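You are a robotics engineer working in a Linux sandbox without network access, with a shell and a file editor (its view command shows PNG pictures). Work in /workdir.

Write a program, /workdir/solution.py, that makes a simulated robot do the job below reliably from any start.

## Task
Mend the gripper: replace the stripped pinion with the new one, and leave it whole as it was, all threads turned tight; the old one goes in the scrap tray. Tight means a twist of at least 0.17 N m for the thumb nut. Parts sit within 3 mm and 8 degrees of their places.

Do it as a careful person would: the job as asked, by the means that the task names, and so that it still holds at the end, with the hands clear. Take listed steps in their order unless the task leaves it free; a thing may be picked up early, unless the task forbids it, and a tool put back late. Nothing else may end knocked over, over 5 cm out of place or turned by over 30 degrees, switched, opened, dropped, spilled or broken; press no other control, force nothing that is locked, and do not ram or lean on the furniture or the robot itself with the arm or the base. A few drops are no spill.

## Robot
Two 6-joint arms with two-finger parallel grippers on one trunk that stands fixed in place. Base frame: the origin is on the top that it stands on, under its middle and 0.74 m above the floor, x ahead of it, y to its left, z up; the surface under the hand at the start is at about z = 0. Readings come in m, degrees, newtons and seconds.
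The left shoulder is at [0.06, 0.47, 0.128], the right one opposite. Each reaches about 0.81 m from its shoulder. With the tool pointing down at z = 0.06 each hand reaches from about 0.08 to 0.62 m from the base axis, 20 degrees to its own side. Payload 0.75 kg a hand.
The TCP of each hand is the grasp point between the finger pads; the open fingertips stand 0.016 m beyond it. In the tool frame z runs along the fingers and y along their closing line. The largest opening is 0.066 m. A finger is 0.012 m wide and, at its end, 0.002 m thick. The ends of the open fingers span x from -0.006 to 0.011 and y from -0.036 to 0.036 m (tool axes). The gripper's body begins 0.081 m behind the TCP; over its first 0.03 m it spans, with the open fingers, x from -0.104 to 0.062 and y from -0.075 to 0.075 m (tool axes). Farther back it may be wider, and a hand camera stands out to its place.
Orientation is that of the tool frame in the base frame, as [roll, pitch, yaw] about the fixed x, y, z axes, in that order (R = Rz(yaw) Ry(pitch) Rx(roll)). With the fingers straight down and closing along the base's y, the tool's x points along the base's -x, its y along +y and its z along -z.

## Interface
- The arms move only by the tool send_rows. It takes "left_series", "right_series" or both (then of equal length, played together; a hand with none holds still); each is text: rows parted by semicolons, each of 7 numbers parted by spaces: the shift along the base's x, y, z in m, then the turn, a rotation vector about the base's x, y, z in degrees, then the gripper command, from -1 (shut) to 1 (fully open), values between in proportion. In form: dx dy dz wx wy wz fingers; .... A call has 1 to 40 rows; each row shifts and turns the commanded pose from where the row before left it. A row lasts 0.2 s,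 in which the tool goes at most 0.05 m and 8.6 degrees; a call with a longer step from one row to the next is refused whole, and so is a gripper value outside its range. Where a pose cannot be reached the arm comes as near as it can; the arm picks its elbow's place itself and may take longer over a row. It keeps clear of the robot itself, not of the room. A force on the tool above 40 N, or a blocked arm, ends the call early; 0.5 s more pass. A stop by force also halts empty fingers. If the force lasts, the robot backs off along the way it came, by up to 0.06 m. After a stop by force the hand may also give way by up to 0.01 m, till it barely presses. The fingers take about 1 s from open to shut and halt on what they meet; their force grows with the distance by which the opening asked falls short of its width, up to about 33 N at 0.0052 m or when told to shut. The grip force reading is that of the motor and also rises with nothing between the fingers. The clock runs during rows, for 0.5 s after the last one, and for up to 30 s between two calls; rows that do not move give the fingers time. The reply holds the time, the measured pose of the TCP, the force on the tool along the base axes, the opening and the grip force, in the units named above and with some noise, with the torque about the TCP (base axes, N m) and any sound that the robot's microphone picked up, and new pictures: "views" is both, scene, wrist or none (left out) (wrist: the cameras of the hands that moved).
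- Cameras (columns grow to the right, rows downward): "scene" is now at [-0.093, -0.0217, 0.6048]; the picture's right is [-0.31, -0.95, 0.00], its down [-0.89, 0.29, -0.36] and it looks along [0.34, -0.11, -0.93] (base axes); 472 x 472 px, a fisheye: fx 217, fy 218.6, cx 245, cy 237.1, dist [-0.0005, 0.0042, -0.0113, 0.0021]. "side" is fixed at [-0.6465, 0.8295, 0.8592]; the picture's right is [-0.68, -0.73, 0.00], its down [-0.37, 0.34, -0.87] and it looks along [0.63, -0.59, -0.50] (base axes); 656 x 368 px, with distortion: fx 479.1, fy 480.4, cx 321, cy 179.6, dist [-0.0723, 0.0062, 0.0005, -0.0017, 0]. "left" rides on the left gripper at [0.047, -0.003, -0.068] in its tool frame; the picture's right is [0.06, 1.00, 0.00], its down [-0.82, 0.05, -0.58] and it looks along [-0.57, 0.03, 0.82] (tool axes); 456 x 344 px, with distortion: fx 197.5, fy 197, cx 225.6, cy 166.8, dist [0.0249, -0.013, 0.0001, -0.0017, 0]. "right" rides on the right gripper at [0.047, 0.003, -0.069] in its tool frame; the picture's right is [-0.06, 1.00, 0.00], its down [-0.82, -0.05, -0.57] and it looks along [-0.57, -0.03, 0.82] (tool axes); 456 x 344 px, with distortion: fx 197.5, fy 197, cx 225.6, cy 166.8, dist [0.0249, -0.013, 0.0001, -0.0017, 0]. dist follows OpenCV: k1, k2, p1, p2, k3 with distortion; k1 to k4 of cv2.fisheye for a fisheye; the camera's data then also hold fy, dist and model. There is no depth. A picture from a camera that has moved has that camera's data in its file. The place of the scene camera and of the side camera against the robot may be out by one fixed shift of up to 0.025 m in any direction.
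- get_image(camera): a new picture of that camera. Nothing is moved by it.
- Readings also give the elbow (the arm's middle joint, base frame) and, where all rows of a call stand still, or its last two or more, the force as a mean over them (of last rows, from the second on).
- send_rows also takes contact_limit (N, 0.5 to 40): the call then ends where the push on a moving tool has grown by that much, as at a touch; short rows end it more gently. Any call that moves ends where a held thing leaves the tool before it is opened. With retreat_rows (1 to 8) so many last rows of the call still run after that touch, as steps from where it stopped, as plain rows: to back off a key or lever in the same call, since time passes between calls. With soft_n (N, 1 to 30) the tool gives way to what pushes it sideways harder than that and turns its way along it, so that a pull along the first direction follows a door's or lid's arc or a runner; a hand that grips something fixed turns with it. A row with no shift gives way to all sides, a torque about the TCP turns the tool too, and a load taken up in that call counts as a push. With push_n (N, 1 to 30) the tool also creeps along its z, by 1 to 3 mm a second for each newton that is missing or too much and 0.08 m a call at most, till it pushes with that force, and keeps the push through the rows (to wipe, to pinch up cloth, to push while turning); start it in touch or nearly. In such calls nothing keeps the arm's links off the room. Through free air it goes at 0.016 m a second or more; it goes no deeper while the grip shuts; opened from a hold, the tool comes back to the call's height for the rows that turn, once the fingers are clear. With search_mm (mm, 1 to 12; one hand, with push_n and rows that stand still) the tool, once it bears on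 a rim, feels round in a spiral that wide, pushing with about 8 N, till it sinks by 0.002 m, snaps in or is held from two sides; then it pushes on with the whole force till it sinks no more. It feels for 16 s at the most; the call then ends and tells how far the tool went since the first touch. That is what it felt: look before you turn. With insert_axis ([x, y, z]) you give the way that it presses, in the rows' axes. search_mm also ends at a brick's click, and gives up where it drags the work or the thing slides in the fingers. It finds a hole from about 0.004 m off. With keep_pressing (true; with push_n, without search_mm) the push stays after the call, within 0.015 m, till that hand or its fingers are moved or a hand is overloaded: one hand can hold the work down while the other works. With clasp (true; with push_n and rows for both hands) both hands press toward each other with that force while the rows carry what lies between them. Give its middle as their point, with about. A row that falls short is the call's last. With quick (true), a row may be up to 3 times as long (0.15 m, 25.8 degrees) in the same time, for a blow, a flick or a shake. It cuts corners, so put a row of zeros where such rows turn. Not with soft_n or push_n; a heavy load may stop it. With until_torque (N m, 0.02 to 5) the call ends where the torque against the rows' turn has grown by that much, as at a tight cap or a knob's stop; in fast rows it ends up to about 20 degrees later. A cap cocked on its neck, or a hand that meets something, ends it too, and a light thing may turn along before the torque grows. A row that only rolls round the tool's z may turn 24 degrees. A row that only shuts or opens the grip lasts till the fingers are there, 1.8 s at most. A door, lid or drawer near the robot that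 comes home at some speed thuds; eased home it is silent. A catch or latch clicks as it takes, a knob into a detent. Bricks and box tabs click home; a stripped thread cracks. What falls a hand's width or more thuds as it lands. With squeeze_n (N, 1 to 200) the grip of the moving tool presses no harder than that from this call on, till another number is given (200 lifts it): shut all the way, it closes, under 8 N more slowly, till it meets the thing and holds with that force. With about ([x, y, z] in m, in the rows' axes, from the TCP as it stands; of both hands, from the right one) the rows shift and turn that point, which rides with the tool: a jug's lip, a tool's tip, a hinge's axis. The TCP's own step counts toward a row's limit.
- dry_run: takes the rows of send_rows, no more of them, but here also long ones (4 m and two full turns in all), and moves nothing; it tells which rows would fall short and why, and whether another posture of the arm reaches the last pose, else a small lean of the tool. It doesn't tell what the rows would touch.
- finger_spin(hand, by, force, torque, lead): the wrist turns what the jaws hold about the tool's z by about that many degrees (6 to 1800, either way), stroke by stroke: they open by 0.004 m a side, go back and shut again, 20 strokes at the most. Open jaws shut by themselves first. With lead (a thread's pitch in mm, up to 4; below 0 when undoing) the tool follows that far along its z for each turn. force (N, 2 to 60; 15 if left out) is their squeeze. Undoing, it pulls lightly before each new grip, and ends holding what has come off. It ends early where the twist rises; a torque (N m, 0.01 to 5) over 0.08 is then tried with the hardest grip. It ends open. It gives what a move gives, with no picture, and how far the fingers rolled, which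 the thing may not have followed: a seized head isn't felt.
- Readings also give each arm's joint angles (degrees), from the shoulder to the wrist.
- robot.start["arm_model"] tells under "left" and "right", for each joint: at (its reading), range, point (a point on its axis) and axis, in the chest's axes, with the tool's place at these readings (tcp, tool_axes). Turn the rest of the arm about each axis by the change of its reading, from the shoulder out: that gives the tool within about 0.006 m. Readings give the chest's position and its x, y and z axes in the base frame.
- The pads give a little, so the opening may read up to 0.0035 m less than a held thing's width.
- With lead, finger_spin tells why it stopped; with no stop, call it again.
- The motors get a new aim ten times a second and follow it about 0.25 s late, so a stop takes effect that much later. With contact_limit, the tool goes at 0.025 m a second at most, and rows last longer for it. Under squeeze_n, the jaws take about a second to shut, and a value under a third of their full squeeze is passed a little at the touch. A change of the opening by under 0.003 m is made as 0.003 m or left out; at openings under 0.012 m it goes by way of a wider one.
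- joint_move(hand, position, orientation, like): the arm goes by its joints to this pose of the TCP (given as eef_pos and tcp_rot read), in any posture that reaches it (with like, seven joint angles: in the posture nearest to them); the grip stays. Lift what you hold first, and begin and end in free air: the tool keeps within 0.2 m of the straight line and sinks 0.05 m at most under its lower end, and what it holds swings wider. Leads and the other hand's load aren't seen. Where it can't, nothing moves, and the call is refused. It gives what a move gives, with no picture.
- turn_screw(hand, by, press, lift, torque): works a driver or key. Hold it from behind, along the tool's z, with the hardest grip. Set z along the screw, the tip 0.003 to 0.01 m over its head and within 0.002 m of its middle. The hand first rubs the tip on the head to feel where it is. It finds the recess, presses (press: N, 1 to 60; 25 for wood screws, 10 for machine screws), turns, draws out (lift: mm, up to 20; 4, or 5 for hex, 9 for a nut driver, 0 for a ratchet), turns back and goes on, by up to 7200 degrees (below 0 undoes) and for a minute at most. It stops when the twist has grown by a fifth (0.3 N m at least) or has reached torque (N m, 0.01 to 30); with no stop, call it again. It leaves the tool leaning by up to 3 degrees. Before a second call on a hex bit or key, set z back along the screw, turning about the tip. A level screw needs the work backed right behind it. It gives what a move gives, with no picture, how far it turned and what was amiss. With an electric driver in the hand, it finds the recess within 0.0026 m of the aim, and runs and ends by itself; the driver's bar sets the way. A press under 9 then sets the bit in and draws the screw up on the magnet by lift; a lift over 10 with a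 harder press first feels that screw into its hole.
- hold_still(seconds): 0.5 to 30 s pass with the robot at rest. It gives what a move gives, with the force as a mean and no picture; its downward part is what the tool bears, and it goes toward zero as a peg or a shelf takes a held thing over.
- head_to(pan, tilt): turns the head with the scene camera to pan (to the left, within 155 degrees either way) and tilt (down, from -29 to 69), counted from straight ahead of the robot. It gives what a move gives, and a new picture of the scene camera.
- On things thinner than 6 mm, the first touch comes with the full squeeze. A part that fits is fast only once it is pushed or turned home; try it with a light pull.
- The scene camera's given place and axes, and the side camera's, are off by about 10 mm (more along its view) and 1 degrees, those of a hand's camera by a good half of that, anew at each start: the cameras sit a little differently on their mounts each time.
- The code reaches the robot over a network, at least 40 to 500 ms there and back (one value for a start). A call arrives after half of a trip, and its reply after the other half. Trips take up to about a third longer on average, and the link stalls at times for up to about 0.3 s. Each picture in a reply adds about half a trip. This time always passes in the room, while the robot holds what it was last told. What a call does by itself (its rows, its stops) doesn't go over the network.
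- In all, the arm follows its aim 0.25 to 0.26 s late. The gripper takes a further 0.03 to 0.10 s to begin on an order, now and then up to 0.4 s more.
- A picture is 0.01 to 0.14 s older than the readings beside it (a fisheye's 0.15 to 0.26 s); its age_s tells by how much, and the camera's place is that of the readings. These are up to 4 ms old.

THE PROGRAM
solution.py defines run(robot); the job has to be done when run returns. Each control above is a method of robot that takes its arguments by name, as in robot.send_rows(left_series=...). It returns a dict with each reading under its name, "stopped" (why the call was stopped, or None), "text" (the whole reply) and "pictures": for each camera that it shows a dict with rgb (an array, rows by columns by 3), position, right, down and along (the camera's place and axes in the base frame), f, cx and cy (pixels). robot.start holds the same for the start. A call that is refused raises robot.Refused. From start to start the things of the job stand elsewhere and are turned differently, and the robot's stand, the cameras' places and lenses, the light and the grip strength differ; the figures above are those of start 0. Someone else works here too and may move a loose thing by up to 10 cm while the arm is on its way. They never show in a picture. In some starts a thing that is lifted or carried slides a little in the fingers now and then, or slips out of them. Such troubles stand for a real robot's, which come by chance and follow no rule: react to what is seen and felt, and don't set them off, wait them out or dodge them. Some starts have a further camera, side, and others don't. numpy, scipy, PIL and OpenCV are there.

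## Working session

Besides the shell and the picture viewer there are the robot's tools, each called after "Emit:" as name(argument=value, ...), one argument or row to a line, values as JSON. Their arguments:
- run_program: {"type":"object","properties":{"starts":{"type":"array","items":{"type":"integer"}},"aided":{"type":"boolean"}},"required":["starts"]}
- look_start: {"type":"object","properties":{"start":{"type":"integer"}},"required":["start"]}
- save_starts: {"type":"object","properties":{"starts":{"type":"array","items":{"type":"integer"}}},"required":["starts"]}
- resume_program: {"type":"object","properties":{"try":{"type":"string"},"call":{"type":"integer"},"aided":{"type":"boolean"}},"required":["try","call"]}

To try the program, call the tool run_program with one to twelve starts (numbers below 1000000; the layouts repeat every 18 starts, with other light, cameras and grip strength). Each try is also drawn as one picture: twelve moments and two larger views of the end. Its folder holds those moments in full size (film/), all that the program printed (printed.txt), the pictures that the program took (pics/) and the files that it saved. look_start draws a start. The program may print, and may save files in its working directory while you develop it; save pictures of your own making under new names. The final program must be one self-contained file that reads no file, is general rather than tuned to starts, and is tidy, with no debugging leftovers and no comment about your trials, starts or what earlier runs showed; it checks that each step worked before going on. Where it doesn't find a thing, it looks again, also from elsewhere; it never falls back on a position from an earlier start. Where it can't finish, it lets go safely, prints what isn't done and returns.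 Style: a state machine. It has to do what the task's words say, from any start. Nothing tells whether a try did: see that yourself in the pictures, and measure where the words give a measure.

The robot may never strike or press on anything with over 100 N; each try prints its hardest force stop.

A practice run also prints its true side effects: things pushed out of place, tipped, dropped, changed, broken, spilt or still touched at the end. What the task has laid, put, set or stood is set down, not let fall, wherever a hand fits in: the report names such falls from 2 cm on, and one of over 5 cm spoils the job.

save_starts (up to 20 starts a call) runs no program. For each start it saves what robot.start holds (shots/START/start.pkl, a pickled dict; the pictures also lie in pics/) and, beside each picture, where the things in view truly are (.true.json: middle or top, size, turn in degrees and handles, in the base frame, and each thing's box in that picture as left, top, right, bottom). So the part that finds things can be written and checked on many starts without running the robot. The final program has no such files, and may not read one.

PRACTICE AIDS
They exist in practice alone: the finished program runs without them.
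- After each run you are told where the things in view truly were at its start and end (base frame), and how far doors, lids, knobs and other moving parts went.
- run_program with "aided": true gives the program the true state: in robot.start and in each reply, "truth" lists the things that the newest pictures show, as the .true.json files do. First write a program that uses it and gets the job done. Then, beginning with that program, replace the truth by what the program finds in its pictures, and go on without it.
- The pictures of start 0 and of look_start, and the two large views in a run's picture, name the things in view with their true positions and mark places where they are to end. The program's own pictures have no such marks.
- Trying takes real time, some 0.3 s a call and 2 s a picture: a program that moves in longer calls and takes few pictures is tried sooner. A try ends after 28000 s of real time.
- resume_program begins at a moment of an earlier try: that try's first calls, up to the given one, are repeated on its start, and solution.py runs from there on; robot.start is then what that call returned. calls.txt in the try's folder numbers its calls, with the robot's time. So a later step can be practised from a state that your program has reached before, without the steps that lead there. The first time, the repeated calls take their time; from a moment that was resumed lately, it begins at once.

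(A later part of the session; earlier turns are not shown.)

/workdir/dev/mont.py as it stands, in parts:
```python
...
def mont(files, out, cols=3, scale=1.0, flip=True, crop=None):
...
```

```bash
cd /workdir; ls runs; cut -c1-220 runs/*_start13/printed.txt
```

```text
002_start0
003_start13
003_start7
go right t 1.5 cmd [ 0.22 -0.25  0.25] err mm [ 2.3  1.1 -0. ] deg [-0.6  0.4 -0.2] F [ 8.1 10.4  6.9] T [-0.22  0.23  0.03] gap 0.0661 0.0 q [53.7, -15.4, 0.0, 102.3, 0.0, 93.9, 53.9] None
go right t 3.3 cmd [ 0.22 -0.25  0.25] err mm [ 1.5  0.8 -0.5] deg [-0.6  0.4 -0.1] F [9.5 9.3 6.7] T [-0.26  0.21  0.06] gap 0.0661 0.1 q [53.8, -15.6, 0.0, 102.6, 0.0, 93.8, 53.9] None
go right t 5.7 cmd [ 0.22 -0.25  0.25] err mm [ 1.2  1.1 -0.7] deg [-0.4  0.4 -0.1] F [ 7.5 10.5  5.9] T [-0.28  0.09  0.  ] gap 0.05 0.2 q [53.8, -15.7, 0.0, 102.7, 0.1, 93.7, 53.9] None
go right t 8.0 cmd [ 0.22 -0.25  0.25] err mm [ 1.   0.5 -0.5] deg [-0.5  0.1 -0.1] F [ 9.1 10.3  6.8] T [-0.21  0.3   0.03] gap 0.0329 0.1 q [54.0, -15.9, 0.0, 102.8, -0.2, 93.6, 54.1] None
go right t 10.4 cmd [ 0.22 -0.25  0.25] err mm [ 0.8  0.2 -0.9] deg [-0.5  0.1 -0.1] F [5.  5.4 2.2] T [0.06 0.   0.03] gap 0.0231 0.0 q [54.1, -15.9, 0.0, 102.8, -0.2, 93.6, 54.1] None
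go right t 12.7 cmd [ 0.22 -0.25  0.25] err mm [ 0.4  0.2 -0.8] deg [-0.5  0.  -0.1] F [5.7 5.  2.2] T [0.09 0.06 0.03] gap 0.0129 0.0 q [54.1, -16.0, 0.0, 102.9, -0.2, 93.6, 54.2] None
go right t 15.1 cmd [ 0.22 -0.25  0.25] err mm [ 0.3  0.2 -0.7] deg [-0.5  0.  -0.1] F [3.5 4.5 0.4] T [0.08 0.07 0.02] gap 0.0 25.9 q [54.2, -16.0, 0.0, 102.9, -0.2, 93.6, 54.2] None
go right t 18.0 cmd [ 0.22 -0.25  0.25] err mm [ 0.3  0.5 -0.6] deg [-0.5  0.  -0.1] F [5.  6.1 2.9] T [-0.14  0.22  0.01] gap 0.0661 0.0 q [54.2, -16.1, 0.0, 102.9, -0.3, 93.6, 54.2] None
go right t 20.8 cmd [ 0.19 -0.05  0.19] err mm [ 0.2 -5.7  0.1] deg [ 0.1 -0.4  0. ] F [ -4.9 -17.   -7.1] T [ 0.31 -0.1   0.03] gap 0.0661 0.0 q [72.7, 14.7, 0.0, 77.8, -0.3, 87.3, 72.7] None
go right t 22.4 cmd [ 0.19 -0.02  0.18] err mm [ 0.3 -5.1 -1.5] deg [ 0.1 -0.4  0. ] F [ -5.  -19.5  -7.1] T [ 0.31 -0.04  0.06] gap 0.0661 0.1 q [73.8, 21.0, 0.0, 70.7, -0.3, 88.2, 73.8] None
go right t 24.0 cmd [ 0.154 -0.02   0.165] err mm [ 0.5 -1.2 -9. ] deg [-1.  -0.2 -0. ] F [ 4.1 17.6  4.2] T [-0.29  0.12 -0.02] gap 0.0661 0.0 q [78.3, 21.1, 0.0, 74.8, -0.4, 85.1, 78.3] None
go right t 25.8 cmd [ 0.226 -0.02   0.165] err mm [-2.8 -2.9 -1.3] deg [ 0.1 -0.4  0. ] F [ -7.1 -20.9  -7.2] T [ 0.32 -0.14 -0.01] gap 0.0661 0.0 q [70.1, 23.8, 0.0, 69.1, -0.3, 86.9, 70.1] None
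go right t 27.3 cmd [ 0.19 -0.02  0.16] err mm [  1.1   0.2 -12.7] deg [-1.4  0.   0. ] F [ 6.2 21.   4.2] T [-0.27  0.1   0.02] gap 0.0661 0.1 q [73.9, 23.8, 0.0, 72.3, -0.3, 85.4, 73.9] None
go right t 29.5 cmd [ 0.19 -0.02  0.17] err mm [ -0.5  -2.7 -18.9] deg [-2.2  0.4 -1.6] F [  0.3  -2.8 -10.5] T [ 0.53  0.02 -0.38] gap 0.0661 0.1 q [73.9, 23.6, 0.0, 71.8, -0.2, 86.8, 45.5] None
go right t 31.6 cmd [ 0.19 -0.02  0.17] err mm [ -0.5  -4.2 -15.8] deg [-2.2  1.2 -1.4] F [ 1.5  4.6 -2.5] T [-0.22  0.12 -0.1 ] gap 0.0661 0.1 q [73.6, 23.4, 0.0, 71.5, 0.5, 87.5, 14.9] None
go right t 33.9 cmd [ 0.19 -0.02  0.17] err mm [ -2.2  -2.6 -13.6] deg [-1.7  1.5 -0.5] F [-1.2 -1.9 -6.3] T [ 0.08  0.03 -0.04] gap 0.0661 0.1 q [73.7, 23.4, 0.0, 71.2, 0.9, 87.6, -15.9] None
go right t 36.0 cmd [ 0.21 -0.02  0.17] err mm [-4.4 -2.4 -1. ] deg [-0.6  1.3 -0.1] F [ -7.  -19.5  -7.6] T [ 0.3   0.05 -0.03] gap 0.0661 0.1 q [71.5, 23.5, 0.0, 68.6, 1.0, 88.9, -48.4] None
go right t 39.0 cmd [ 0.21 -0.02  0.17] err mm [-9.   1.7 -3.9] deg [-0.1  1.1  3.5] F [-2.4  5.9  1.1] T [-1.22 -0.16  0.76] gap 0.0661 0.0 q [72.3, 23.7, 0.0, 68.8, 0.9, 88.0, 8.7] None
go right t 41.2 cmd [ 0.19 -0.02  0.17] err mm [-11.4   9.8  -6.9] deg [ 0.7  0.7 48.3] F [-0.1  1.1 -0.2] T [-0.01 -0.07 -0.03] gap 0.0661 0.1 q [75.1, 23.6, 0.0, 69.4, 0.9, 86.9, 26.8] stopped in row 6 (right hand): th
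go right t 43.8 cmd [ 0.19 -0.02  0.17] err mm [-11.    9.7  -6. ] deg [-0.1 -0.2 48.7] F [ -4.1 -12.3  -5.2] T [0.24 0.04 0.06] gap 0.0661 0.1 q [75.6, 23.7, 0.0, 69.3, -0.1, 87.1, 66.8] None
go right t 46.2 cmd [ 0.19 -0.02  0.17] err mm [-9.6  8.5 -6.1] deg [-0.8 -1.  48.5] F [-0.7 -6.5 -2. ] T [0.24 0.05 0.04] gap 0.0661 0.0 q [75.8, 23.6, 0.0, 69.3, -1.2, 87.2, 107.3] None
go right t 49.8 cmd [ 0.19 -0.02  0.17] err mm [ 7.8  1.  -6.7] deg [-0.7  0.3 28.2] F [-1.2 -8.4 -2.9] T [0.06 0.05 0.02] gap 0.0661 0.0 q [73.0, 23.6, 0.0, 69.5, 0.0, 87.7, 44.7] stopped in row 12 (right hand): the arm
go right t 51.2 cmd [ 0.192 -0.02   0.17 ] err mm [ 5.8  1.2 -6.5] deg [-0.6  0.4 28.2] F [ -5.5 -14.6  -6.1] T [ 0.15  0.04 -0.03] gap 0.0661 0.0 q [73.0, 23.6, 0.0, 69.4, 0.0, 87.7, 44.8] None
go right t 52.5 cmd [ 0.194 -0.02   0.17 ] err mm [ 5.4  0.8 -6. ] deg [-0.6  0.4 28.2] F [ -6.2 -15.2  -6.5] T [ 0.25  0.   -0.05] gap 0.0661 0.0 q [72.8, 23.6, 0.0, 69.4, 0.0, 87.8, 44.6] None
go right t 54.0 cmd [ 0.196 -0.02   0.17 ] err mm [ 4.9  0.6 -6. ] deg [-0.6  0.3 28.2] F [ -5.8 -17.   -6.8] T [ 0.34 -0.05 -0.01] gap 0.0661 0.1 q [72.7, 23.6, 0.0, 69.3, 0.0, 87.8, 44.4] None
go right t 55.4 cmd [ 0.198 -0.02   0.17 ] err mm [ 3.4  0.6 -4.4] deg [-0.6  0.3 28.3] F [ -9.6 -21.9  -8.7] T [ 0.36 -0.16 -0.03] gap 0.0661 0.0 q [72.6, 23.7, 0.0, 68.9, 0.0, 88.1, 44.3] None
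go right t 56.7 cmd [ 0.2  -0.02  0.17] err mm [ 4.9  0.2 -3.7] deg [-0.5  0.2 28.3] F [ -6.7 -18.7  -6.5] T [ 0.19  0.02 -0.02] gap 0.0661 0.1 q [72.2, 23.7, 0.0, 68.7, 0.0, 88.1, 43.9] None
go right t 58.1 cmd [ 0.202 -0.02   0.17 ] err mm [ 3.6  0.8 -3.3] deg [-0.4  0.2 28.3] F [ -9.3 -23.1  -6.8] T [ 0.45 -0.19 -0.07] gap 0.0661 0.1 q [72.1, 23.8, 0.0, 68.5, 0.0, 88.2, 43.8] None
go right t 59.4 cmd [ 0.2  -0.02  0.17] err mm [ 5.7  0.9 -3.2] deg [-0.4  0.2 28.3] F [ -7.9 -18.2  -6.2] T [ 0.48 -0.18  0.01] gap 0.0661 0.0 q [72.1, 23.8, 0.0, 68.4, 0.0, 88.2, 43.8] None
go right t 60.9 cmd [ 0.198 -0.02   0.17 ] err mm [ 7.7  1.  -3.2] deg [-0.4  0.2 28.1] F [-0.1 -1.7  1.7] T [-0.29  0.18  0.01] gap 0.0661 0.0 q [72.1, 23.9, 0.0, 68.4, 0.0, 88.3, 44.0] None
go right t 62.2 cmd [ 0.196 -0.02   0.17 ] err mm [ 9.2  1.2 -3.4] deg [-0.4  0.2 27.9] F [ 0.9 -2.6  1.6] T [-0.05  0.1  -0.01] gap 0.0661 0.0 q [72.2, 23.9, 0.0, 68.4, 0.0, 88.2, 44.3] None
go right t 63.6 cmd [ 0.194 -0.02   0.17 ] err mm [10.5  1.7 -3.5] deg [-0.3  0.1 27.6] F [3.4 6.5 5.8] T [-0.19  0.26 -0.1 ] gap 0.0661 0.1 q [72.2, 23.9, 0.0, 68.4, 0.0, 88.1, 44.6] None
go right t 65.0 cmd [ 0.192 -0.02   0.17 ] err mm [11.9  2.1 -3.8] deg [-0.4  0.2 27.3] F [4.  3.4 4.3] T [ 0.02  0.27 -0.19] gap 0.0661 0.1 q [72.4, 23.9, 0.0, 68.5, 0.0, 88.1, 45.0] None
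go right t 66.3 cmd [ 0.19 -0.02  0.17] err mm [11.3  2.1 -4.7] deg [-0.5  0.2 27.2] F [4.9 9.2 6.2] T [-0.12  0.37 -0.16] gap 0.0661 0.2 q [72.7, 23.9, 0.0, 68.6, 0.0, 88.1, 45.5] None
go right t 67.7 cmd [ 0.188 -0.02   0.17 ] err mm [12.7  2.4 -4.7] deg [-0.6  0.2 27.1] F [6.  8.  4.9] T [-0.08  0.37 -0.18] gap 0.0661 0.0 q [72.8, 23.9, 0.0, 68.7, -0.1, 88.1, 45.6] None
go right t 69.1 cmd [ 0.186 -0.02   0.17 ] err mm [10.1  2.1 -9.1] deg [-0.8  0.3 27.8] F [ 5.4 14.5  4.5] T [-0.34  0.   -0.02] gap 0.0661 0.2 q [73.3, 23.9, 0.0, 69.5, -0.1, 87.6, 45.4] None
go right t 70.5 cmd [ 0.184 -0.02   0.17 ] err mm [  9.9   2.2 -10.6] deg [-0.8  0.4 28.1] F [ 5.7 15.2  5. ] T [-0.33  0.09 -0.01] gap 0.0661 0.1 q [73.5, 23.8, 0.0, 69.8, -0.1, 87.3, 45.4] None
go right t 71.8 cmd [ 0.186 -0.02   0.17 ] err mm [  7.7   2.2 -10.6] deg [-0.9  0.4 28.1] F [ 0.   0.3 -2.5] T [ 0.15 -0.08 -0.04] gap 0.0661 0.0 q [73.5, 23.8, 0.0, 69.9, -0.1, 87.3, 45.4] None
go right t 73.2 cmd [ 0.188 -0.02   0.17 ] err mm [  5.9   2.1 -10.6] deg [-0.8  0.4 28.2] F [-0.7  2.9 -1.9] T [ 0.28 -0.16 -0.05] gap 0.0661 0.2 q [73.5, 23.8, 0.0, 69.8, 0.0, 87.3, 45.2] None
go right t 74.5 cmd [ 0.19 -0.02  0.17] err mm [  4.4   1.9 -10.5] deg [-0.9  0.5 28.4] F [-1.   3.5 -1.4] T [ 0.07 -0.16 -0.06] gap 0.0661 0.1 q [73.4, 23.8, 0.0, 69.9, 0.0, 87.3, 45.0] None
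go right t 75.9 cmd [ 0.19  -0.018  0.17 ] err mm [ 4.8 -0.2 -9.2] deg [-0.8  0.6 28.4] F [ -8.4 -23.  -12. ] T [ 0.19  0.03 -0.08] gap 0.0661 0.1 q [73.3, 23.8, 0.0, 69.6, 0.2, 87.6, 44.9] None
go right t 77.3 cmd [ 0.19  -0.016  0.17 ] err mm [ 5.3 -1.  -8.9] deg [-0.9  0.7 28. ] F [ -9.1 -26.8 -10.6] T [ 0.37  0.1  -0.16] gap 0.0661 0.1 q [73.3, 24.2, 0.0, 69.0, 0.2, 88.0, 45.3] None
go right t 78.6 cmd [ 0.19  -0.014  0.17 ] err mm [ 6.1 -1.1 -8.9] deg [-0.9  0.6 27.4] F [ -7.4 -27.4 -11.9] T [ 0.66  0.08 -0.3 ] gap 0.0661 0.1 q [73.3, 24.5, 0.0, 68.4, 0.2, 88.2, 45.8] None
go right t 80.0 cmd [ 0.19  -0.012  0.17 ] err mm [ 6.4 -2.3 -8.2] deg [-1.   0.8 27. ] F [ -9.2 -29.3 -12.7] T [ 0.77  0.12 -0.35] gap 0.0661 0.1 q [73.3, 24.9, 0.0, 67.7, 0.2, 88.6, 46.2] None
go right t 81.3 cmd [ 0.19 -0.01  0.17] err mm [ 6.8 -2.4 -8.3] deg [-1.   0.7 26.6] F [ -9.1 -31.8 -12.1] T [ 0.95  0.1  -0.48] gap 0.0661 0.0 q [73.3, 25.3, 0.0, 67.1, 0.2, 88.8, 46.6] None
go right t 82.6 cmd [ 0.19  -0.008  0.17 ] err mm [ 7.7 -3.  -8.4] deg [-1.   0.8 26.3] F [ -9.3 -32.1 -12.5] T [ 1.13  0.05 -0.59] gap 0.0661 0.0 q [73.2, 25.7, 0.0, 66.4, 0.2, 89.2, 46.9] None
go right t 84.0 cmd [ 0.19 -0.01  0.17] err mm [ 7.8 -0.9 -8.3] deg [-1.   0.8 26.3] F [ -2.5 -10.4  -2.7] T [ 0.67  0.06 -0.51] gap 0.0661 0.0 q [73.2, 25.7, 0.0, 66.3, 0.2, 89.2, 46.9] None
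go right t 85.4 cmd [ 0.19  -0.012  0.17 ] err mm [ 8.1  1.7 -8.6] deg [-0.9  0.6 26.3] F [ 3.3 10.1  6.5] T [ 0.76 -0.07 -0.54] gap 0.0661 0.1 q [73.2, 25.7, 0.0, 66.4, 0.1, 88.9, 46.9] None
go right t 86.8 cmd [ 0.19  -0.014  0.17 ] err mm [  8.5   3.4 -11.1] deg [-0.8  0.5 26.6] F [ 4.6 16.4  6.2] T [ 0.39 -0.07 -0.4 ] gap 0.0661 0.1 q [73.2, 25.7, 0.0, 67.0, 0.0, 88.4, 46.5] None
go right t 88.2 cmd [ 0.19  -0.016  0.17 ] err mm [  8.4   3.5 -14.5] deg [-1.2  0.7 27.5] F [ 7.  20.1  5.4] T [ 0.06  0.   -0.21] gap 0.0661 0.0 q [73.2, 25.6, 0.0, 67.7, 0.0, 88.1, 45.6] None
go right t 89.6 cmd [ 0.19  -0.018  0.17 ] err mm [  7.8   3.8 -16.7] deg [-1.6  1.  28.1] F [ 7.2 23.1  5. ] T [-0.29  0.07 -0.06] gap 0.0661 0.1 q [73.2, 25.6, 0.0, 68.3, 0.0, 88.0, 45.1] None
go right t 90.9 cmd [ 0.19 -0.02  0.17] err mm [  7.1   3.6 -17. ] deg [-1.6  1.  28.3] F [ 7.1 25.4  3.9] T [-0.32  0.08 -0.03] gap 0.0661 0.0 q [73.2, 25.1, 0.0, 69.0, 0.0, 87.7, 44.8] None
go right t 92.3 cmd [ 0.19  -0.022  0.17 ] err mm [  6.5   3.2 -17. ] deg [-1.7  1.  28.3] F [ 6.1 24.6  3.3] T [-0.35  0.08 -0.03] gap 0.0661 0.0 q [73.2, 24.6, 0.0, 69.9, 0.0, 87.5, 44.8] None
go right t 93.7 cmd [ 0.19  -0.024  0.17 ] err mm [  6.4   3.9 -17.7] deg [-1.6  1.  28.3] F [ 6.9 22.5  4.6] T [-0.33  0.13 -0.06] gap 0.0661 0.0 q [73.1, 24.3, 0.0, 70.5, 0.0, 87.1, 44.7] None
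go right t 95.0 cmd [ 0.19  -0.026  0.17 ] err mm [  6.2   3.9 -17. ] deg [-1.6  1.  28.3] F [ 6.  23.7  4. ] T [-0.32  0.14  0.  ] gap 0.0661 0.1 q [73.1, 23.9, 0.0, 71.0, 0.0, 87.0, 44.7] None
go right t 96.4 cmd [ 0.19  -0.024  0.17 ] err mm [  6.2   1.7 -16.9] deg [-1.6  1.  28.3] F [ 4.3 14.2  1.2] T [-0.24  0.04 -0.03] gap 0.0661 0.0 q [73.1, 23.8, 0.0, 71.1, 0.0, 86.9, 44.7] None
go right t 97.7 cmd [ 0.19  -0.022  0.17 ] err mm [  6.6   0.5 -15.6] deg [-1.3  0.8 28.3] F [-2.7 -8.3 -6.9] T [ 0.13 -0.06  0.01] gap 0.0661 0.0 q [73.1, 23.8, 0.0, 70.9, 0.0, 86.9, 44.7] None
go right t 99.1 cmd [ 0.19 -0.02  0.17] err mm [  7.2   0.5 -11.7] deg [-1.   0.6 28.3] F [ -4.2 -11.5  -7.3] T [ 0.36 -0.1   0.03] gap 0.0661 0.0 q [73.1, 23.7, 0.0, 70.2, 0.0, 87.2, 44.7] None
go right t 100.5 cmd [ 0.19  -0.02   0.172] err mm [  7.    0.3 -12.4] deg [-1.   0.6 28.3] F [ -3.  -11.8  -7.7] T [ 0.32 -0.12  0.03] gap 0.0661 0.1 q [73.1, 23.7, 0.0, 70.0, 0.0, 87.5, 44.7] None
go right t 101.9 cmd [ 0.19  -0.02   0.174] err mm [  7.2   0.3 -12. ] deg [-1.   0.6 28.3] F [ -3.1 -12.   -7.1] T [ 0.32 -0.1  -0.01] gap 0.0661 0.0 q [73.1, 23.7, 0.0, 69.6, 0.0, 87.9, 44.7] None
go right t 103.2 cmd [ 0.19  -0.02   0.176] err mm [  7.    0.6 -12.4] deg [-1.   0.6 28.3] F [ -3.2 -13.7  -8.7] T [ 0.25 -0.08  0.02] gap 0.0661 0.0 q [73.1, 23.7, 0.0, 69.2, 0.0, 88.2, 44.7] None
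go right t 104.7 cmd [ 0.19  -0.02   0.178] err mm [  6.8   0.1 -13.4] deg [-1.1  0.7 28.2] F [ -5.4 -14.3 -10.5] T [ 0.27 -0.01 -0.02] gap 0.0661 0.2 q [73.1, 23.7, 0.0, 69.0, 0.0, 88.5, 44.8] None
go right t 106.1 cmd [ 0.19 -0.02  0.18] err mm [  6.3  -0.9 -13.1] deg [-1.3  0.9 28. ] F [ -5.6 -20.2 -12. ] T [ 0.18  0.22 -0.12] gap 0.0661 0.0 q [73.1, 23.7, 0.0, 68.6, 0.2, 89.3, 45.0] None
go right t 107.4 cmd [ 0.19  -0.02   0.182] err mm [  6.3  -1.1 -14.6] deg [-1.4  0.9 28. ] F [ -5.6 -18.1 -12.3] T [ 0.21  0.12 -0.08] gap 0.0661 0.0 q [73.1, 23.8, 0.0, 68.4, 0.2, 89.5, 45.0] None
go right t 108.7 cmd [ 0.19 -0.02  0.18] err mm [  6.5  -0.8 -12.3] deg [-1.4  0.9 28. ] F [ -4.7 -16.9  -9.5] T [-0.09  0.27 -0.11] gap 0.0661 0.0 q [73.0, 23.8, 0.0, 68.4, 0.2, 89.5, 45.0] None
go right t 110.1 cmd [ 0.19  -0.02   0.178] err mm [  6.5  -0.2 -10.2] deg [-1.2  1.  27.9] F [ 0.3  0.5 -0.4] T [-0.46  0.45 -0.15] gap 0.0661 0.0 q [73.0, 23.8, 0.0, 68.3, 0.2, 89.4, 45.1] None
go right t 111.4 cmd [ 0.19  -0.02   0.176] err mm [ 6.9  0.8 -8.6] deg [-0.9  0.8 27.7] F [2.1 4.6 2.7] T [-0.33  0.37 -0.14] gap 0.0661 0.1 q [73.0, 23.8, 0.0, 68.4, 0.2, 89.0, 45.2] None
go right t 112.8 cmd [ 0.19  -0.02   0.174] err mm [ 7.3  2.2 -7.4] deg [-0.6  0.6 27.6] F [ 3.4 11.2  5.7] T [ 0.09  0.2  -0.23] gap 0.0661 0.1 q [73.0, 23.8, 0.0, 68.5, 0.2, 88.5, 45.4] None
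go right t 114.1 cmd [ 0.19  -0.02   0.172] err mm [ 7.8  2.4 -7.8] deg [-0.4  0.4 28. ] F [ 3.9 12.4  6.8] T [-0.22  0.11 -0.12] gap 0.0661 0.1 q [73.0, 23.8, 0.0, 69.0, 0.1, 87.8, 45.0] None
go right t 115.5 cmd [ 0.19 -0.02  0.17] err mm [ 7.7  2.6 -7.1] deg [-0.4  0.3 28.1] F [ 4.7 12.9  5.1] T [-0.32  0.15 -0.03] gap 0.0661 0.0 q [73.0, 23.8, 0.0, 69.3, 0.1, 87.5, 44.9] None
go right t 116.8 cmd [ 0.19  -0.02   0.168] err mm [ 7.7  2.4 -7.1] deg [-0.4  0.3 28.1] F [ 4.1 11.1  5.3] T [-0.28  0.14 -0.02] gap 0.0661 0.2 q [73.0, 23.8, 0.0, 69.7, 0.1, 87.1, 44.9] None
go right t 118.1 cmd [ 0.19  -0.02   0.166] err mm [ 7.5  2.5 -6.6] deg [-0.4  0.3 28.1] F [ 4.6 12.3  5.9] T [-0.33  0.18 -0.06] gap 0.0661 0.0 q [73.0, 23.8, 0.0, 70.0, 0.1, 86.8, 44.9] None
go right t 119.5 cmd [ 0.19  -0.02   0.164] err mm [ 7.6  2.6 -6.1] deg [-0.3  0.3 28.1] F [ 4.5 12.6  6.3] T [-0.34  0.18  0.  ] gap 0.0661 0.1 q [73.0, 23.7, 0.0, 70.3, 0.1, 86.4, 44.9] None
go right t 120.9 cmd [ 0.19  -0.02   0.166] err mm [ 7.6  2.4 -8.3] deg [-0.4  0.3 28.1] F [1.6 2.4 0.7] T [ 0.22  0.   -0.01] gap 0.0661 0.0 q [73.0, 23.7, 0.0, 70.3, 0.1, 86.4, 44.8] None
go right t 122.2 cmd [ 0.19  -0.02   0.168] err mm [  7.4   1.3 -10.2] deg [-0.6  0.5 28.2] F [-2.6 -9.4 -5.5] T [ 0.34 -0.04  0.  ] gap 0.0661 0.0 q [73.0, 23.7, 0.0, 70.3, 0.1, 86.7, 44.8] None
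go right t 123.6 cmd [ 0.19 -0.02  0.17] err mm [  7.    0.7 -10.6] deg [-0.8  0.5 28.2] F [ -3.7 -13.2  -8.2] T [ 0.3  -0.06  0.01] gap 0.0661 0.0 q [73.0, 23.7, 0.0, 70.0, 0.1, 87.3, 44.8] None
go right t 125.0 cmd [ 0.19 -0.02  0.19] err mm [  5.8  -0.8 -15.3] deg [-1.6  1.4 27.6] F [ -7.8 -29.  -17.8] T [-0.03  0.59 -0.23] gap 0.0661 0.1 q [73.0, 24.0, 0.0, 66.7, 0.4, 91.4, 45.3] None
go right t 127.7 cmd [ 0.25 -0.3   0.25] err mm [ 9.8  4.6 -5.2] deg [ 0.1  0.5 28.4] F [8.2 9.7 5.3] T [ 0.19 -0.33 -0.03] gap 0.0661 0.1 q [40.9, -17.4, 0.0, 105.0, 0.3, 92.9, 12.4] None
go left t 129.7 cmd [0.22 0.25 0.25] err mm [9.7 2.8 1.5] deg [ 0.9 -0.6  2. ] F [ 5.9 -9.2  7.2] T [0.36 0.17 0.08] gap 0.0661 0.2 q [52.7, -15.4, 0.0, 102.0, -0.9, 93.9, 54.5] None
go left t 131.5 cmd [0.22 0.25 0.25] err mm [9.3 3.8 0.9] deg [ 0.9 -0.5  2. ] F [ 6.  -9.3  7.2] T [0.36 0.16 0.02] gap 0.0661 0.2 q [52.6, -15.6, 0.0, 102.2, -0.9, 93.8, 54.5] None
go left t 134.1 cmd [0.22 0.25 0.25] err mm [9.4 3.9 1.3] deg [ 0.7 -0.7  2. ] F [ 6.5 -9.9  7. ] T [0.3  0.26 0.02] gap 0.05 0.1 q [52.6, -15.8, 0.0, 102.3, -0.9, 93.6, 54.5] None
go left t 136.5 cmd [0.22 0.25 0.25] err mm [9.8 4.5 1. ] deg [ 0.6 -0.5  2. ] F [ 5.9 -8.8  6. ] T [0.41 0.15 0.05] gap 0.0329 0.0 q [52.2, -15.8, 0.0, 102.4, -0.7, 93.6, 54.2] None
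go left t 138.8 cmd [0.22 0.25 0.25] err mm [10.   4.3  0.9] deg [ 0.3 -0.6  2. ] F [ 6.2 -8.9  6.8] T [ 0.3   0.3  -0.08] gap 0.0231 0.1 q [52.2, -16.0, 0.0, 102.6, -0.7, 93.3, 54.1] None
go left t 141.4 cmd [0.22 0.25 0.25] err mm [9.7 4.8 1. ] deg [ 0.4 -0.6  2. ] F [ 1.5 -3.7 -1.5] T [-0.26 -0.29  0.03] gap 0.0129 0.0 q [52.2, -16.0, 0.0, 102.6, -0.7, 93.4, 54.2] None
go left t 143.8 cmd [0.22 0.25 0.25] err mm [9.5 4.8 1. ] deg [ 0.5 -0.7  2. ] F [ 6.  -5.3  2.7] T [0.09 0.19 0.  ] gap 0.0 25.9 q [52.4, -16.1, 0.0, 102.6, -0.8, 93.4, 54.3] None
go left t 147.2 cmd [0.22 0.25 0.25] err mm [9.3 4.8 1.2] deg [ 0.5 -0.7  2. ] F [ 0.8  0.8 -0.5] T [-0.23 -0.04 -0.05] gap 0.0661 0.1 q [52.4, -16.1, 0.0, 102.6, -0.9, 93.4, 54.3] None
go left t 150.1 cmd [0.19 0.01 0.19] err mm [ 8.8 10.   2.9] deg [ 0.1 -1.1  2.2] F [-6.2 18.1 -7.9] T [-0.41 -0.03 -0.05] gap 0.0661 0.1 q [73.3, 22.6, 0.0, 65.3, -1.0, 91.9, 75.4] None
go left t 151.7 cmd [ 0.19 -0.02  0.18] err mm [8.5 8.8 1.5] deg [ 0.2 -1.1  2.2] F [-4.8 22.6 -9.2] T [-0.42  0.02 -0.04] gap 0.0661 0.1 q [74.4, 29.9, 0.0, 55.8, -1.1, 94.3, 76.4] None
go left t 153.2 cmd [ 0.154 -0.02   0.165] err mm [  9.4   6.3 -13.6] deg [ 2.  -0.9  2.1] F [  4.7 -25.    5.6] T [ 0.36  0.18 -0.03] gap 0.0661 0.0 q [78.4, 29.9, 0.0, 61.5, -1.1, 90.4, 80.5] None
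go left t 155.0 cmd [ 0.226 -0.02   0.165] err mm [5.2 7.7 0.6] deg [ 0.2 -1.2  2.2] F [-8.1 22.7 -8.1] T [-0.37 -0.13  0.03] gap 0.0661 0.0 q [70.9, 32.6, 0.0, 54.2, -1.2, 93.0, 73.0] None
go left t 156.5 cmd [ 0.19 -0.02  0.16] err mm [  9.4   4.6 -14.1] deg [ 2.  -0.8  2.2] F [  7.6 -25.7   5.3] T [0.37 0.15 0.  ] gap 0.0661 0.1 q [74.4, 32.4, 0.0, 58.4, -1.2, 91.0, 76.6] None
go left t 158.7 cmd [ 0.19 -0.02  0.17] err mm [  7.    5.6 -16.9] deg [ 1.6 -0.4  2.3] F [-1.7  3.3 -8.6] T [-0.38 -0.12  0.01] gap 0.0661 0.1 q [74.5, 31.7, 0.0, 58.1, -0.8, 91.6, 46.7] None
go left t 160.9 cmd [ 0.19 -0.02  0.17] err mm [  7.6   5.5 -15.6] deg [1.2 0.4 2.2] F [  2.3 -10.   -1.7] T [0.22 0.04 0.04] gap 0.0661 0.1 q [74.1, 31.7, 0.0, 58.0, 0.1, 91.7, 16.3] None
go left t 163.2 cmd [ 0.19 -0.02  0.17] err mm [  7.2   5.9 -11.6] deg [1.  1.1 2.5] F [-0.5  0.1 -3.6] T [-0.12  0.03  0.  ] gap 0.0661 0.0 q [73.8, 31.6, 0.0, 57.3, 0.8, 92.4, -13.6] None
go left t 165.4 cmd [ 0.21 -0.02  0.17] err mm [7.6 6.8 1.5] deg [0.1 1.6 2.3] F [-7.  15.8 -5.4] T [-0.17 -0.17  0.02] gap 0.0661 0.0 q [71.4, 32.4, 0.0, 53.5, 1.5, 94.7, -46.3] None
go left t 168.4 cmd [ 0.21 -0.02  0.17] err mm [10.3  6.  -5.8] deg [0.1 0.5 2.1] F [ 3.4 -7.8  2.3] T [-0.03  0.11 -0.01] gap 0.0661 0.1 q [71.5, 32.4, 0.0, 54.9, 0.5, 93.0, 13.6] None
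go left t 171.4 cmd [ 0.19 -0.02  0.17] err mm [ 10.4   5.1 -13.3] deg [ 1.7 -0.6  1.9] F [  7.6 -25.9   5.9] T [0.39 0.12 0.  ] gap 0.0661 0.0 q [74.2, 32.2, 0.0, 56.6, -0.9, 92.7, 76.0] None
go left t 173.9 cmd [ 0.19 -0.02  0.17] err mm [ 9.5  7.3 -8.1] deg [ 2.5 -1.   1.8] F [-2.8 12.4 -7.7] T [-0.4  -0.09 -0.05] gap 0.0661 0.1 q [74.5, 32.2, 0.0, 55.7, -1.6, 94.2, 116.2] None
go left t 176.2 cmd [ 0.19 -0.02  0.17] err mm [8.3 6.8 0.9] deg [ 2.2 -0.7  1.6] F [-6.  20.5 -7.4] T [-0.33 -0.23 -0.02] gap 0.0661 0.1 q [74.5, 32.2, 0.0, 54.0, -1.2, 95.8, 156.0] None
go left t 179.7 cmd [ 0.19 -0.02  0.17] err mm [  8.9   4.7 -13.1] deg [ 1.7 -0.9  2.5] F [  7.3 -23.    5.6] T [0.35 0.21 0.05] gap 0.0661 0.1 q [74.5, 32.1, 0.0, 56.7, -1.3, 92.6, 76.9] None
go left t 181.2 cmd [ 0.19 -0.02  0.19] err mm [  9.    5.4 -14.5] deg [ 1.6 -1.   2.4] F [-2.8  7.4 -7.5] T [-0.38  0.01  0.02] gap 0.0661 0.0 q [74.5, 32.1, 0.0, 53.1, -1.3, 96.1, 76.8] None
go left t 184.3 cmd [0.25 0.3  0.25] err mm [10.9  3.1  3.4] deg [ 0.  -1.1  2.2] F [ 8.1 -7.8  5.6] T [-0.15 -0.35  0.01] gap 0.0661 0.0 q [40.3, -18.9, 0.0, 104.7, -0.7, 93.4, 42.4] None
```

```bash
cd /workdir; cat > dev/kin0.py <<'EOF'
import numpy as np, pickle
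from scipy.spatial.transform import Rotation as Rot
np.set_printoptions(precision=4, suppress=True, linewidth=200)
def rpy(a): return Rot.from_euler('xyz', a, degrees=True).as_matrix()
def rv(v): return Rot.from_rotvec(v, degrees=True).as_matrix()
def logr(R): return Rot.from_matrix(R).as_rotvec(degrees=True)
J=[0,1,3,4,5,6]
class Kin:
    def __init__(s,start,side):
        m=start['arm_model'][side]
        s.at=np.array(m['at'])[J]; s.pt=np.array(m['point'])[J]+start['chest position']; s.ax=np.array(m['axis'])[J]; s.ax/=np.linalg.norm(s.ax,axis=1)[:,None]
        s.tcp=np.array(m['tcp'])+start['chest position']; s.R0=Rot.from_matrix(np.array(m['tool_axes']).T).as_matrix()
    def fk(s,q,jac=False):
        R=np.eye(3); t=np.zeros(3); A=[];P=[]
        for i in range(6):
            A.append(R@s.ax[i]); P.append(R@s.pt[i]+t)
            Ri=rv(s.ax[i]*(q[i]-s.at[i])); ti=s.pt[i]-Ri@s.pt[i]
            t=R@ti+t; R=R@Ri
        p=R@s.tcp+t; Rt=R@s.R0
        if jac:
            A=np.array(A);P=np.array(P)
            return p,Rt,np.vstack([np.cross(A,p-P).T*np.pi/180,A.T])
        return p,Rt
    def ik(s,p,R,q):
        q=np.array(q,float)
        for _ in range(20):
            a,b,Jm=s.fk(q,True)
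            e=np.r_[p-a,logr(R@b.T)]
            q=q+np.linalg.solve(Jm,e)
            if np.abs(e[:3]).max()<1e-6: break
        return q
EOF
cat > /tmp/a.py <<'EOF'
import sys; sys.path.insert(0,'/workdir/dev')
from kin0 import *
np.set_printoptions(precision=2)
st=pickle.load(open('/workdir/shots/7/start.pkl','rb'))
L=pickle.load(open('/workdir/runs/003_start7/log.pkl','rb'))
prev=None
for tag,side,r in L:
    if side!='right' or tag=='finger': continue
    K=Kin(st,side); rd=r['reading']
    q=np.array(rd[side+'_joint angles'])[J]
    p,R=K.fk(q)
    qm=K.ik(np.array(rd[side+'_eef_pos']),rpy(rd[side+'_tcp_rot']),q)
    qc=K.ik(r['cp'],r['cR'],q)
    _,_,Jm=K.fk(q,True); Jm[:3]*=180/np.pi
    tau=Jm.T@np.r_[rd[side+'_wrist_force'],rd[side+'_wrist_torque']]
    if prev is not None: print(tag[0],'dqc',qc-prev[0],'dq',qm-prev[1],'e',qm-qc,'tau',tau, 'fk %.1f'%(np.linalg.norm(p-rd[side+'_eef_pos'])*1000))
    prev=(qc,qm)
EOF
python3 /tmp/a.py | head -52
```

```text
f dqc [  0.57   7.38 -10.22   0.     2.83   0.57] dq [  0.59   7.7  -10.69   0.     3.     0.55] e [ 0.1  -0.04  0.52 -0.82  0.2  -0.07] tau [-0.18  2.75  6.42  0.04  4.44 -0.03] fk 0.2
f dqc [ 4.06 -1.41  5.24  0.   -3.84  4.06] dq [ 4.18  0.18  4.57 -0.06 -3.3   4.24] e [ 0.21  1.55 -0.15 -0.89  0.74  0.11] tau [-0.16 -2.19 -6.25 -0.09 -4.35 -0.03] fk 0.4
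f dqc [-8.03  3.02 -5.12 -0.    2.1  -8.03] dq [-7.6   0.81 -3.28  0.03  0.97 -7.53] e [ 0.65 -0.66  1.68 -0.86 -0.4   0.61] tau [0.21 2.74 6.71 0.25 4.71 0.06] fk 0.4
f dqc [ 3.97 -1.91  4.21  0.   -2.3   3.97] dq [ 3.7   0.08  2.7  -0.03 -1.63  3.64] e [ 0.38  1.34  0.18 -0.88  0.27  0.28] tau [-0.4  -2.38 -5.64 -0.14 -3.73  0.01] fk 0.2
f dqc [  0.     0.11  -2.1   -0.01   2.01 -30.  ] dq [  0.08  -0.08  -0.91   0.31   1.07 -29.54] e [ 0.46  1.14  1.37 -0.57 -0.67  0.73] tau [ 0.21  4.16  4.49  0.09  1.67 -0.02] fk 0.6
f dqc [  0.     0.01  -0.02  -0.02   0.02 -30.  ] dq [ -0.04  -0.08  -0.02   0.03  -0.03 -30.24] e [ 0.42  1.05  1.37 -0.51 -0.72  0.49] tau [ 0.56  1.   -0.67  0.1  -1.11 -0.02] fk 0.7
f dqc [  0.     0.    -0.01  -0.02   0.   -30.  ] dq [ -0.19   0.     0.05   0.52   0.06 -29.96] e [ 0.22  1.05  1.43  0.03 -0.66  0.53] tau [0.32 2.25 2.09 0.06 0.78 0.02] fk 0.6
f dqc [ -2.21   0.96  -1.63  -0.02   0.66 -32.22] dq [ -2.3   -0.02  -2.04   0.42   0.91 -32.58] e [ 0.13  0.07  1.02  0.47 -0.41  0.16] tau [ 0.38  2.06  5.22  0.09  3.8  -0.  ] fk 0.5
f dqc [-0.01 -0.    0.    0.04  0.01 59.99] dq [-0.08  0.09 -0.05 -0.52 -0.36 59.6 ] e [ 0.07  0.16  0.97 -0.1  -0.78 -0.24] tau [-0.5  -0.72 -0.54 -0.29 -0.21 -0.05] fk 0.5
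f dqc [ 2.22 -0.99  1.67  0.03 -0.72 62.22] dq [ 2.44 -0.06  0.38 -0.66  0.39 62.31] e [ 0.29  1.09 -0.32 -0.79  0.32 -0.15] tau [-0.37  1.15  1.48 -0.18  0.52 -0.  ] fk 0.3
f dqc [ 0.   -0.01  0.02 -0.   -0.04 40.  ] dq [ 0.07  0.05 -0.3   0.2   0.88 40.28] e [ 0.35  1.15 -0.65 -0.58  1.25  0.13] tau [ 0.08  2.47  6.11 -0.03  4.25  0.01] fk 0.6
f dqc [ 0.01 -0.01  0.01 -0.02 -0.03 40.01] dq [-0.02  0.11 -0.79  0.38  0.64 39.79] e [ 0.33  1.27 -1.45 -0.18  1.92 -0.08] tau [ 0.26 -0.18  1.33 -0.03  1.47 -0.03] fk 0.9
f dqc [ -0.01   0.02  -0.04   0.03   0.07 -80.01] dq [ -0.01  -0.03   1.09  -0.44  -1.12 -79.23] e [ 0.32  1.21 -0.32 -0.64  0.73  0.69] tau [-0.11 -1.6  -2.76 -0.04 -1.7   0.02] fk 0.6
s dqc [-0.22  0.09 -0.15 -0.    0.06 -0.22] dq [ 0.01 -0.03  0.06 -0.01 -0.03 -0.19] e [ 0.56  1.1  -0.12 -0.65  0.65  0.73] tau [ 0.06 -0.9  -2.49  0.06 -1.82  0.05] fk 0.6
s dqc [-0.22  0.09 -0.15 -0.    0.06 -0.22] dq [-0.17  0.03 -0.02 -0.01 -0.02 -0.27] e [ 0.61  1.04  0.01 -0.66  0.57  0.68] tau [ 0.08 -1.76 -3.71  0.01 -2.34  0.06] fk 0.4
s dqc [-0.22  0.09 -0.15 -0.    0.06 -0.22] dq [-0.2   0.07 -0.07 -0.01 -0.01 -0.2 ] e [ 0.64  1.02  0.09 -0.66  0.5   0.71] tau [0.43 0.33 0.84 0.19 0.66 0.04] fk 0.7
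s dqc [-0.22  0.09 -0.16 -0.    0.06 -0.22] dq [-0.27 -0.03 -0.01  0.09  0.05 -0.27] e [ 0.59  0.9   0.24 -0.57  0.48  0.66] tau [0.19 2.32 3.72 0.09 2.06 0.  ] fk 0.5
s dqc [-0.22  0.1  -0.16 -0.    0.07 -0.22] dq [-0.23 -0.05  0.05  0.01 -0.1  -0.23] e [ 0.58  0.75  0.46 -0.56  0.32  0.66] tau [0.24 0.92 1.95 0.08 1.32 0.02] fk 0.5
s dqc [-0.22  0.1  -0.17 -0.    0.07 -0.22] dq [-0.23  0.07 -0.33 -0.09  0.14 -0.24] e [ 0.57  0.72  0.3  -0.65  0.39  0.64] tau [0.48 3.43 6.39 0.24 3.98 0.05] fk 0.4
s dqc [ 0.22 -0.1   0.17  0.   -0.07  0.22] dq [-0.03 -0.05 -0.07  0.02  0.02 -0.03] e [ 0.33  0.77  0.06 -0.63  0.48  0.39] tau [-0.15  1.66  3.07 -0.03  1.87  0.  ] fk 0.4
s dqc [ 0.22 -0.1   0.16  0.   -0.07  0.22] dq [ 0.17  0.04 -0.04  0.    0.01  0.17] e [ 0.28  0.9  -0.15 -0.63  0.56  0.35] tau [-0.24 -1.34 -2.48 -0.16 -1.6  -0.05] fk 0.3
s dqc [ 0.22 -0.09  0.16  0.   -0.06  0.22] dq [ 0.09 -0.    0.06 -0.01  0.04  0.09] e [ 0.15  1.   -0.25 -0.64  0.66  0.21] tau [-0.42 -2.53 -4.35 -0.17 -2.53  0.  ] fk 0.5
s dqc [ 0.22 -0.09  0.15  0.   -0.06  0.22] dq [ 0.33  0.03  0.01  0.01 -0.03  0.43] e [ 0.25  1.11 -0.39 -0.63  0.69  0.42] tau [-0.16 -2.39 -4.37 -0.09 -2.68 -0.  ] fk 0.2
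s dqc [ 0.22 -0.09  0.15  0.   -0.06  0.22] dq [ 0.22 -0.06  0.14  0.01 -0.08  0.22] e [ 0.25  1.14 -0.39 -0.63  0.67  0.42] tau [ 0.1   0.02  0.18  0.03  0.22 -0.05] fk 0.6
s dqc [ 0.22 -0.09  0.15  0.   -0.06  0.22] dq [ 0.17 -0.01 -0.02  0.    0.03  0.07] e [ 0.2   1.22 -0.56 -0.63  0.77  0.27] tau [-0.35 -0.34  0.24 -0.17  0.44 -0.02] fk 0.7
s dqc [ 0.22 -0.08  0.14  0.   -0.06  0.22] dq [ 0.33 -0.04  0.09  0.01 -0.04  0.33] e [ 0.3   1.26 -0.62 -0.62  0.78  0.37] tau [-0.32 -1.41 -2.02 -0.16 -0.9  -0.03] fk 0.7
s dqc [ 0.22 -0.08  0.14  0.   -0.06  0.22] dq [ 0.19  0.01  0.02  0.   -0.03  0.19] e [ 0.27  1.35 -0.73 -0.61  0.81  0.34] tau [-0.37 -0.2   0.17 -0.14  0.3  -0.04] fk 0.5
s dqc [ 0.22 -0.08  0.13  0.   -0.05  0.22] dq [ 0.24  0.05 -0.09  0.01  0.04  0.24] e [ 0.29  1.48 -0.96 -0.61  0.9   0.36] tau [-0.37 -2.44 -4.26 -0.18 -2.52 -0.03] fk 0.8
s dqc [-0.22  0.08 -0.13 -0.    0.05 -0.22] dq [ 0.01  0.03 -0.02 -0.01  0.08  0.01] e [ 0.53  1.44 -0.84 -0.62  0.93  0.6 ] tau [ 0.62 -1.99 -4.05  0.23 -2.51  0.01] fk 0.7
s dqc [-0.22  0.08 -0.14 -0.    0.06 -0.22] dq [-0.21 -0.04  0.08 -0.01 -0.05 -0.21] e [ 0.54  1.32 -0.62 -0.63  0.82  0.62] tau [0.61 1.57 2.93 0.28 1.82 0.05] fk 0.6
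s dqc [-0.22  0.08 -0.14 -0.    0.06 -0.22] dq [-0.21  0.02 -0.06 -0.01  0.03 -0.21] e [ 0.55  1.26 -0.53 -0.63  0.8   0.63] tau [0.14 0.69 1.68 0.03 1.22 0.04] fk 0.8
s dqc [ 0.04  0.53 -0.9   0.    0.37  0.04] dq [-0.06 -0.07  0.1   0.01 -0.13 -0.06] e [ 0.46  0.65  0.47 -0.62  0.3   0.53] tau [0.33 3.12 6.05 0.13 3.89 0.02] fk 0.3
s dqc [ 0.04  0.54 -0.92  0.    0.38  0.04] dq [ 0.01  0.25 -1.15 -0.04  0.5   0.1 ] e [ 0.43  0.36  0.24 -0.66  0.42  0.59] tau [0.21 2.92 6.91 0.08 4.85 0.04] fk 0.3
s dqc [ 0.04  0.55 -0.94  0.    0.39  0.04] dq [ 0.01  0.72 -1.38 -0.    0.66  0.  ] e [ 0.4   0.52 -0.2  -0.66  0.69  0.56] tau [ 0.3   3.11  6.76  0.11  4.66 -0.04] fk 0.5
s dqc [ 0.03  0.56 -0.96  0.    0.4   0.04] dq [ 0.01  0.41 -0.53  0.    0.12  0.01] e [ 0.38  0.37  0.23 -0.66  0.41  0.53] tau [-0.26  3.95  7.47 -0.07  4.93  0.06] fk 0.2
s dqc [ 0.03  0.57 -0.99  0.    0.41  0.03] dq [-0.03  0.49 -0.96 -0.    0.47 -0.03] e [ 0.32  0.29  0.26 -0.66  0.47  0.46] tau [-0.57  3.58  7.33 -0.19  5.06 -0.  ] fk 0.5
s dqc [ 0.03  0.58 -1.01  0.    0.43  0.03] dq [ 0.01  0.74 -1.24 -0.    0.5   0.  ] e [ 0.29  0.44  0.03 -0.66  0.55  0.43] tau [-0.11  3.11  6.97 -0.    5.08 -0.  ] fk 0.2
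s dqc [-0.03 -0.58  1.01 -0.   -0.43 -0.03] dq [-0.01  0.25  0.16  0.04 -0.   -0.  ] e [ 0.32  1.28 -0.83 -0.62  0.97  0.46] tau [-0.12 -3.02 -4.52 -0.09 -2.61 -0.02] fk 0.1
s dqc [-0.03 -0.57  0.99 -0.   -0.41 -0.03] dq [ 0.01 -0.06  1.24  0.03 -0.67  0.02] e [ 0.36  1.8  -0.58 -0.59  0.71  0.52] tau [ 0.04 -2.43 -5.37 -0.03 -3.77  0.02] fk 0.3
s dqc [-0.03 -0.56  0.96 -0.   -0.4  -0.04] dq [-0.    0.01  0.96  0.01 -0.36  0.01] e [ 0.39  2.37 -0.58 -0.58  0.76  0.56] tau [-0.21 -2.07 -6.46 -0.08 -4.99 -0.01] fk 0.3
s dqc [-0.04 -0.55  0.94 -0.   -0.39 -0.04] dq [-0.01 -0.27  0.93 -0.05 -0.37 -0.11] e [ 0.42  2.65 -0.59 -0.63  0.78  0.49] tau [-0.   -1.75 -6.64 -0.05 -5.29  0.  ] fk 0.0
s dqc [-0.04 -0.54  0.92 -0.   -0.38 -0.04] dq [ 0.02 -0.48  0.61  0.   -0.14  0.02] e [ 0.47  2.72 -0.9  -0.63  1.02  0.54] tau [-0.19 -2.12 -7.21 -0.11 -5.59  0.01] fk 0.4
s dqc [-0.04 -0.53  0.9  -0.   -0.37 -0.04] dq [-0.03 -0.66  1.19  0.   -0.53  0.07] e [ 0.47  2.6  -0.61 -0.62  0.86  0.65] tau [ 0.85 -2.34 -7.21  0.31 -5.37  0.01] fk 0.3
s dqc [-0.04 -0.52  0.89 -0.   -0.36 -0.04] dq [-0.01 -0.48  0.74 -0.   -0.25 -0.01] e [ 0.5   2.63 -0.76 -0.62  0.97  0.68] tau [-0.07 -1.79 -7.   -0.06 -5.46  0.03] fk 0.2
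s dqc [-0.04 -0.52  0.87 -0.   -0.35 -0.04] dq [ 0.   -0.5   0.85  0.02 -0.45  0.01] e [ 0.54  2.65 -0.78 -0.61  0.87  0.72] tau [ 0.52 -1.93 -7.02  0.19 -5.31  0.01] fk 0.5
s dqc [-0.04 -0.51  0.85 -0.   -0.34 -0.04] dq [-0.   -0.74  1.37  0.   -0.63  0.  ] e [ 0.57  2.43 -0.26 -0.61  0.57  0.76] tau [ 0.21 -1.4  -6.49  0.06 -5.05  0.02] fk 0.8
s dqc [ 0.04  0.51 -0.85  0.    0.34  0.04] dq [-0.01 -0.02 -0.   -0.    0.02 -0.01] e [ 0.52  1.9   0.59 -0.61  0.25  0.71] tau [-0.07  3.1   3.49 -0.01  1.36  0.01] fk 0.7
s dqc [ 0.04  0.52 -0.87  0.    0.35  0.04] dq [-0.01  0.03 -1.13  0.    0.39 -0.02] e [ 0.47  1.41  0.33 -0.61  0.29  0.66] tau [ 0.11  3.38  5.02  0.08  2.61 -0.04] fk 0.6
s dqc [ 0.04  0.52 -0.89  0.    0.36  0.04] dq [ 0.01 -0.1  -0.57 -0.03  0.16  0.  ] e [ 0.45  0.79  0.64 -0.63  0.09  0.62] tau [-0.58  2.75  5.66 -0.23  3.6   0.01] fk 0.8
s dqc [ 0.    0.03 -0.44  0.    0.4   0.  ] dq [ 0.02  0.09 -0.79  0.01  0.6   0.01] e [ 0.46  0.85  0.29 -0.62  0.28  0.63] tau [-0.23  3.66  6.51 -0.08  3.92  0.04] fk 0.9
s dqc [ 0.    0.04 -0.44  0.    0.41  0.  ] dq [-0.   -0.05  0.03 -0.    0.02 -0.  ] e [ 0.46  0.77  0.76 -0.62 -0.1   0.63] tau [-0.6   2.26  4.63 -0.24  2.92 -0.  ] fk 0.7
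s dqc [ 0.    0.04 -0.45  0.    0.41  0.  ] dq [ 0.03  0.07 -0.58 -0.03  0.71  0.02] e [ 0.48  0.8   0.62 -0.65  0.19  0.65] tau [0.59 3.04 5.59 0.28 3.4  0.03] fk 0.8
```

```bash
cd /workdir; cat > /tmp/a.py <<'EOF'
import sys; sys.path.insert(0,'/workdir/dev')
from mont import *
import pickle
L=pickle.load(open('/workdir/runs/003_start7/log.pkl','rb'))
ims=[r['pictures'][s]['rgb'][...,::-1] for t,s,r in L if t=='fix' and s=='right']+[r['pictures'][s]['rgb'][...,::-1] for t,s,r in L if t=='finger' and s=='right'][3:6:2]
mont(ims,'/tmp/m.png',4,1.0)
EOF
python3 /tmp/a.py
```

```text
(no output)
```

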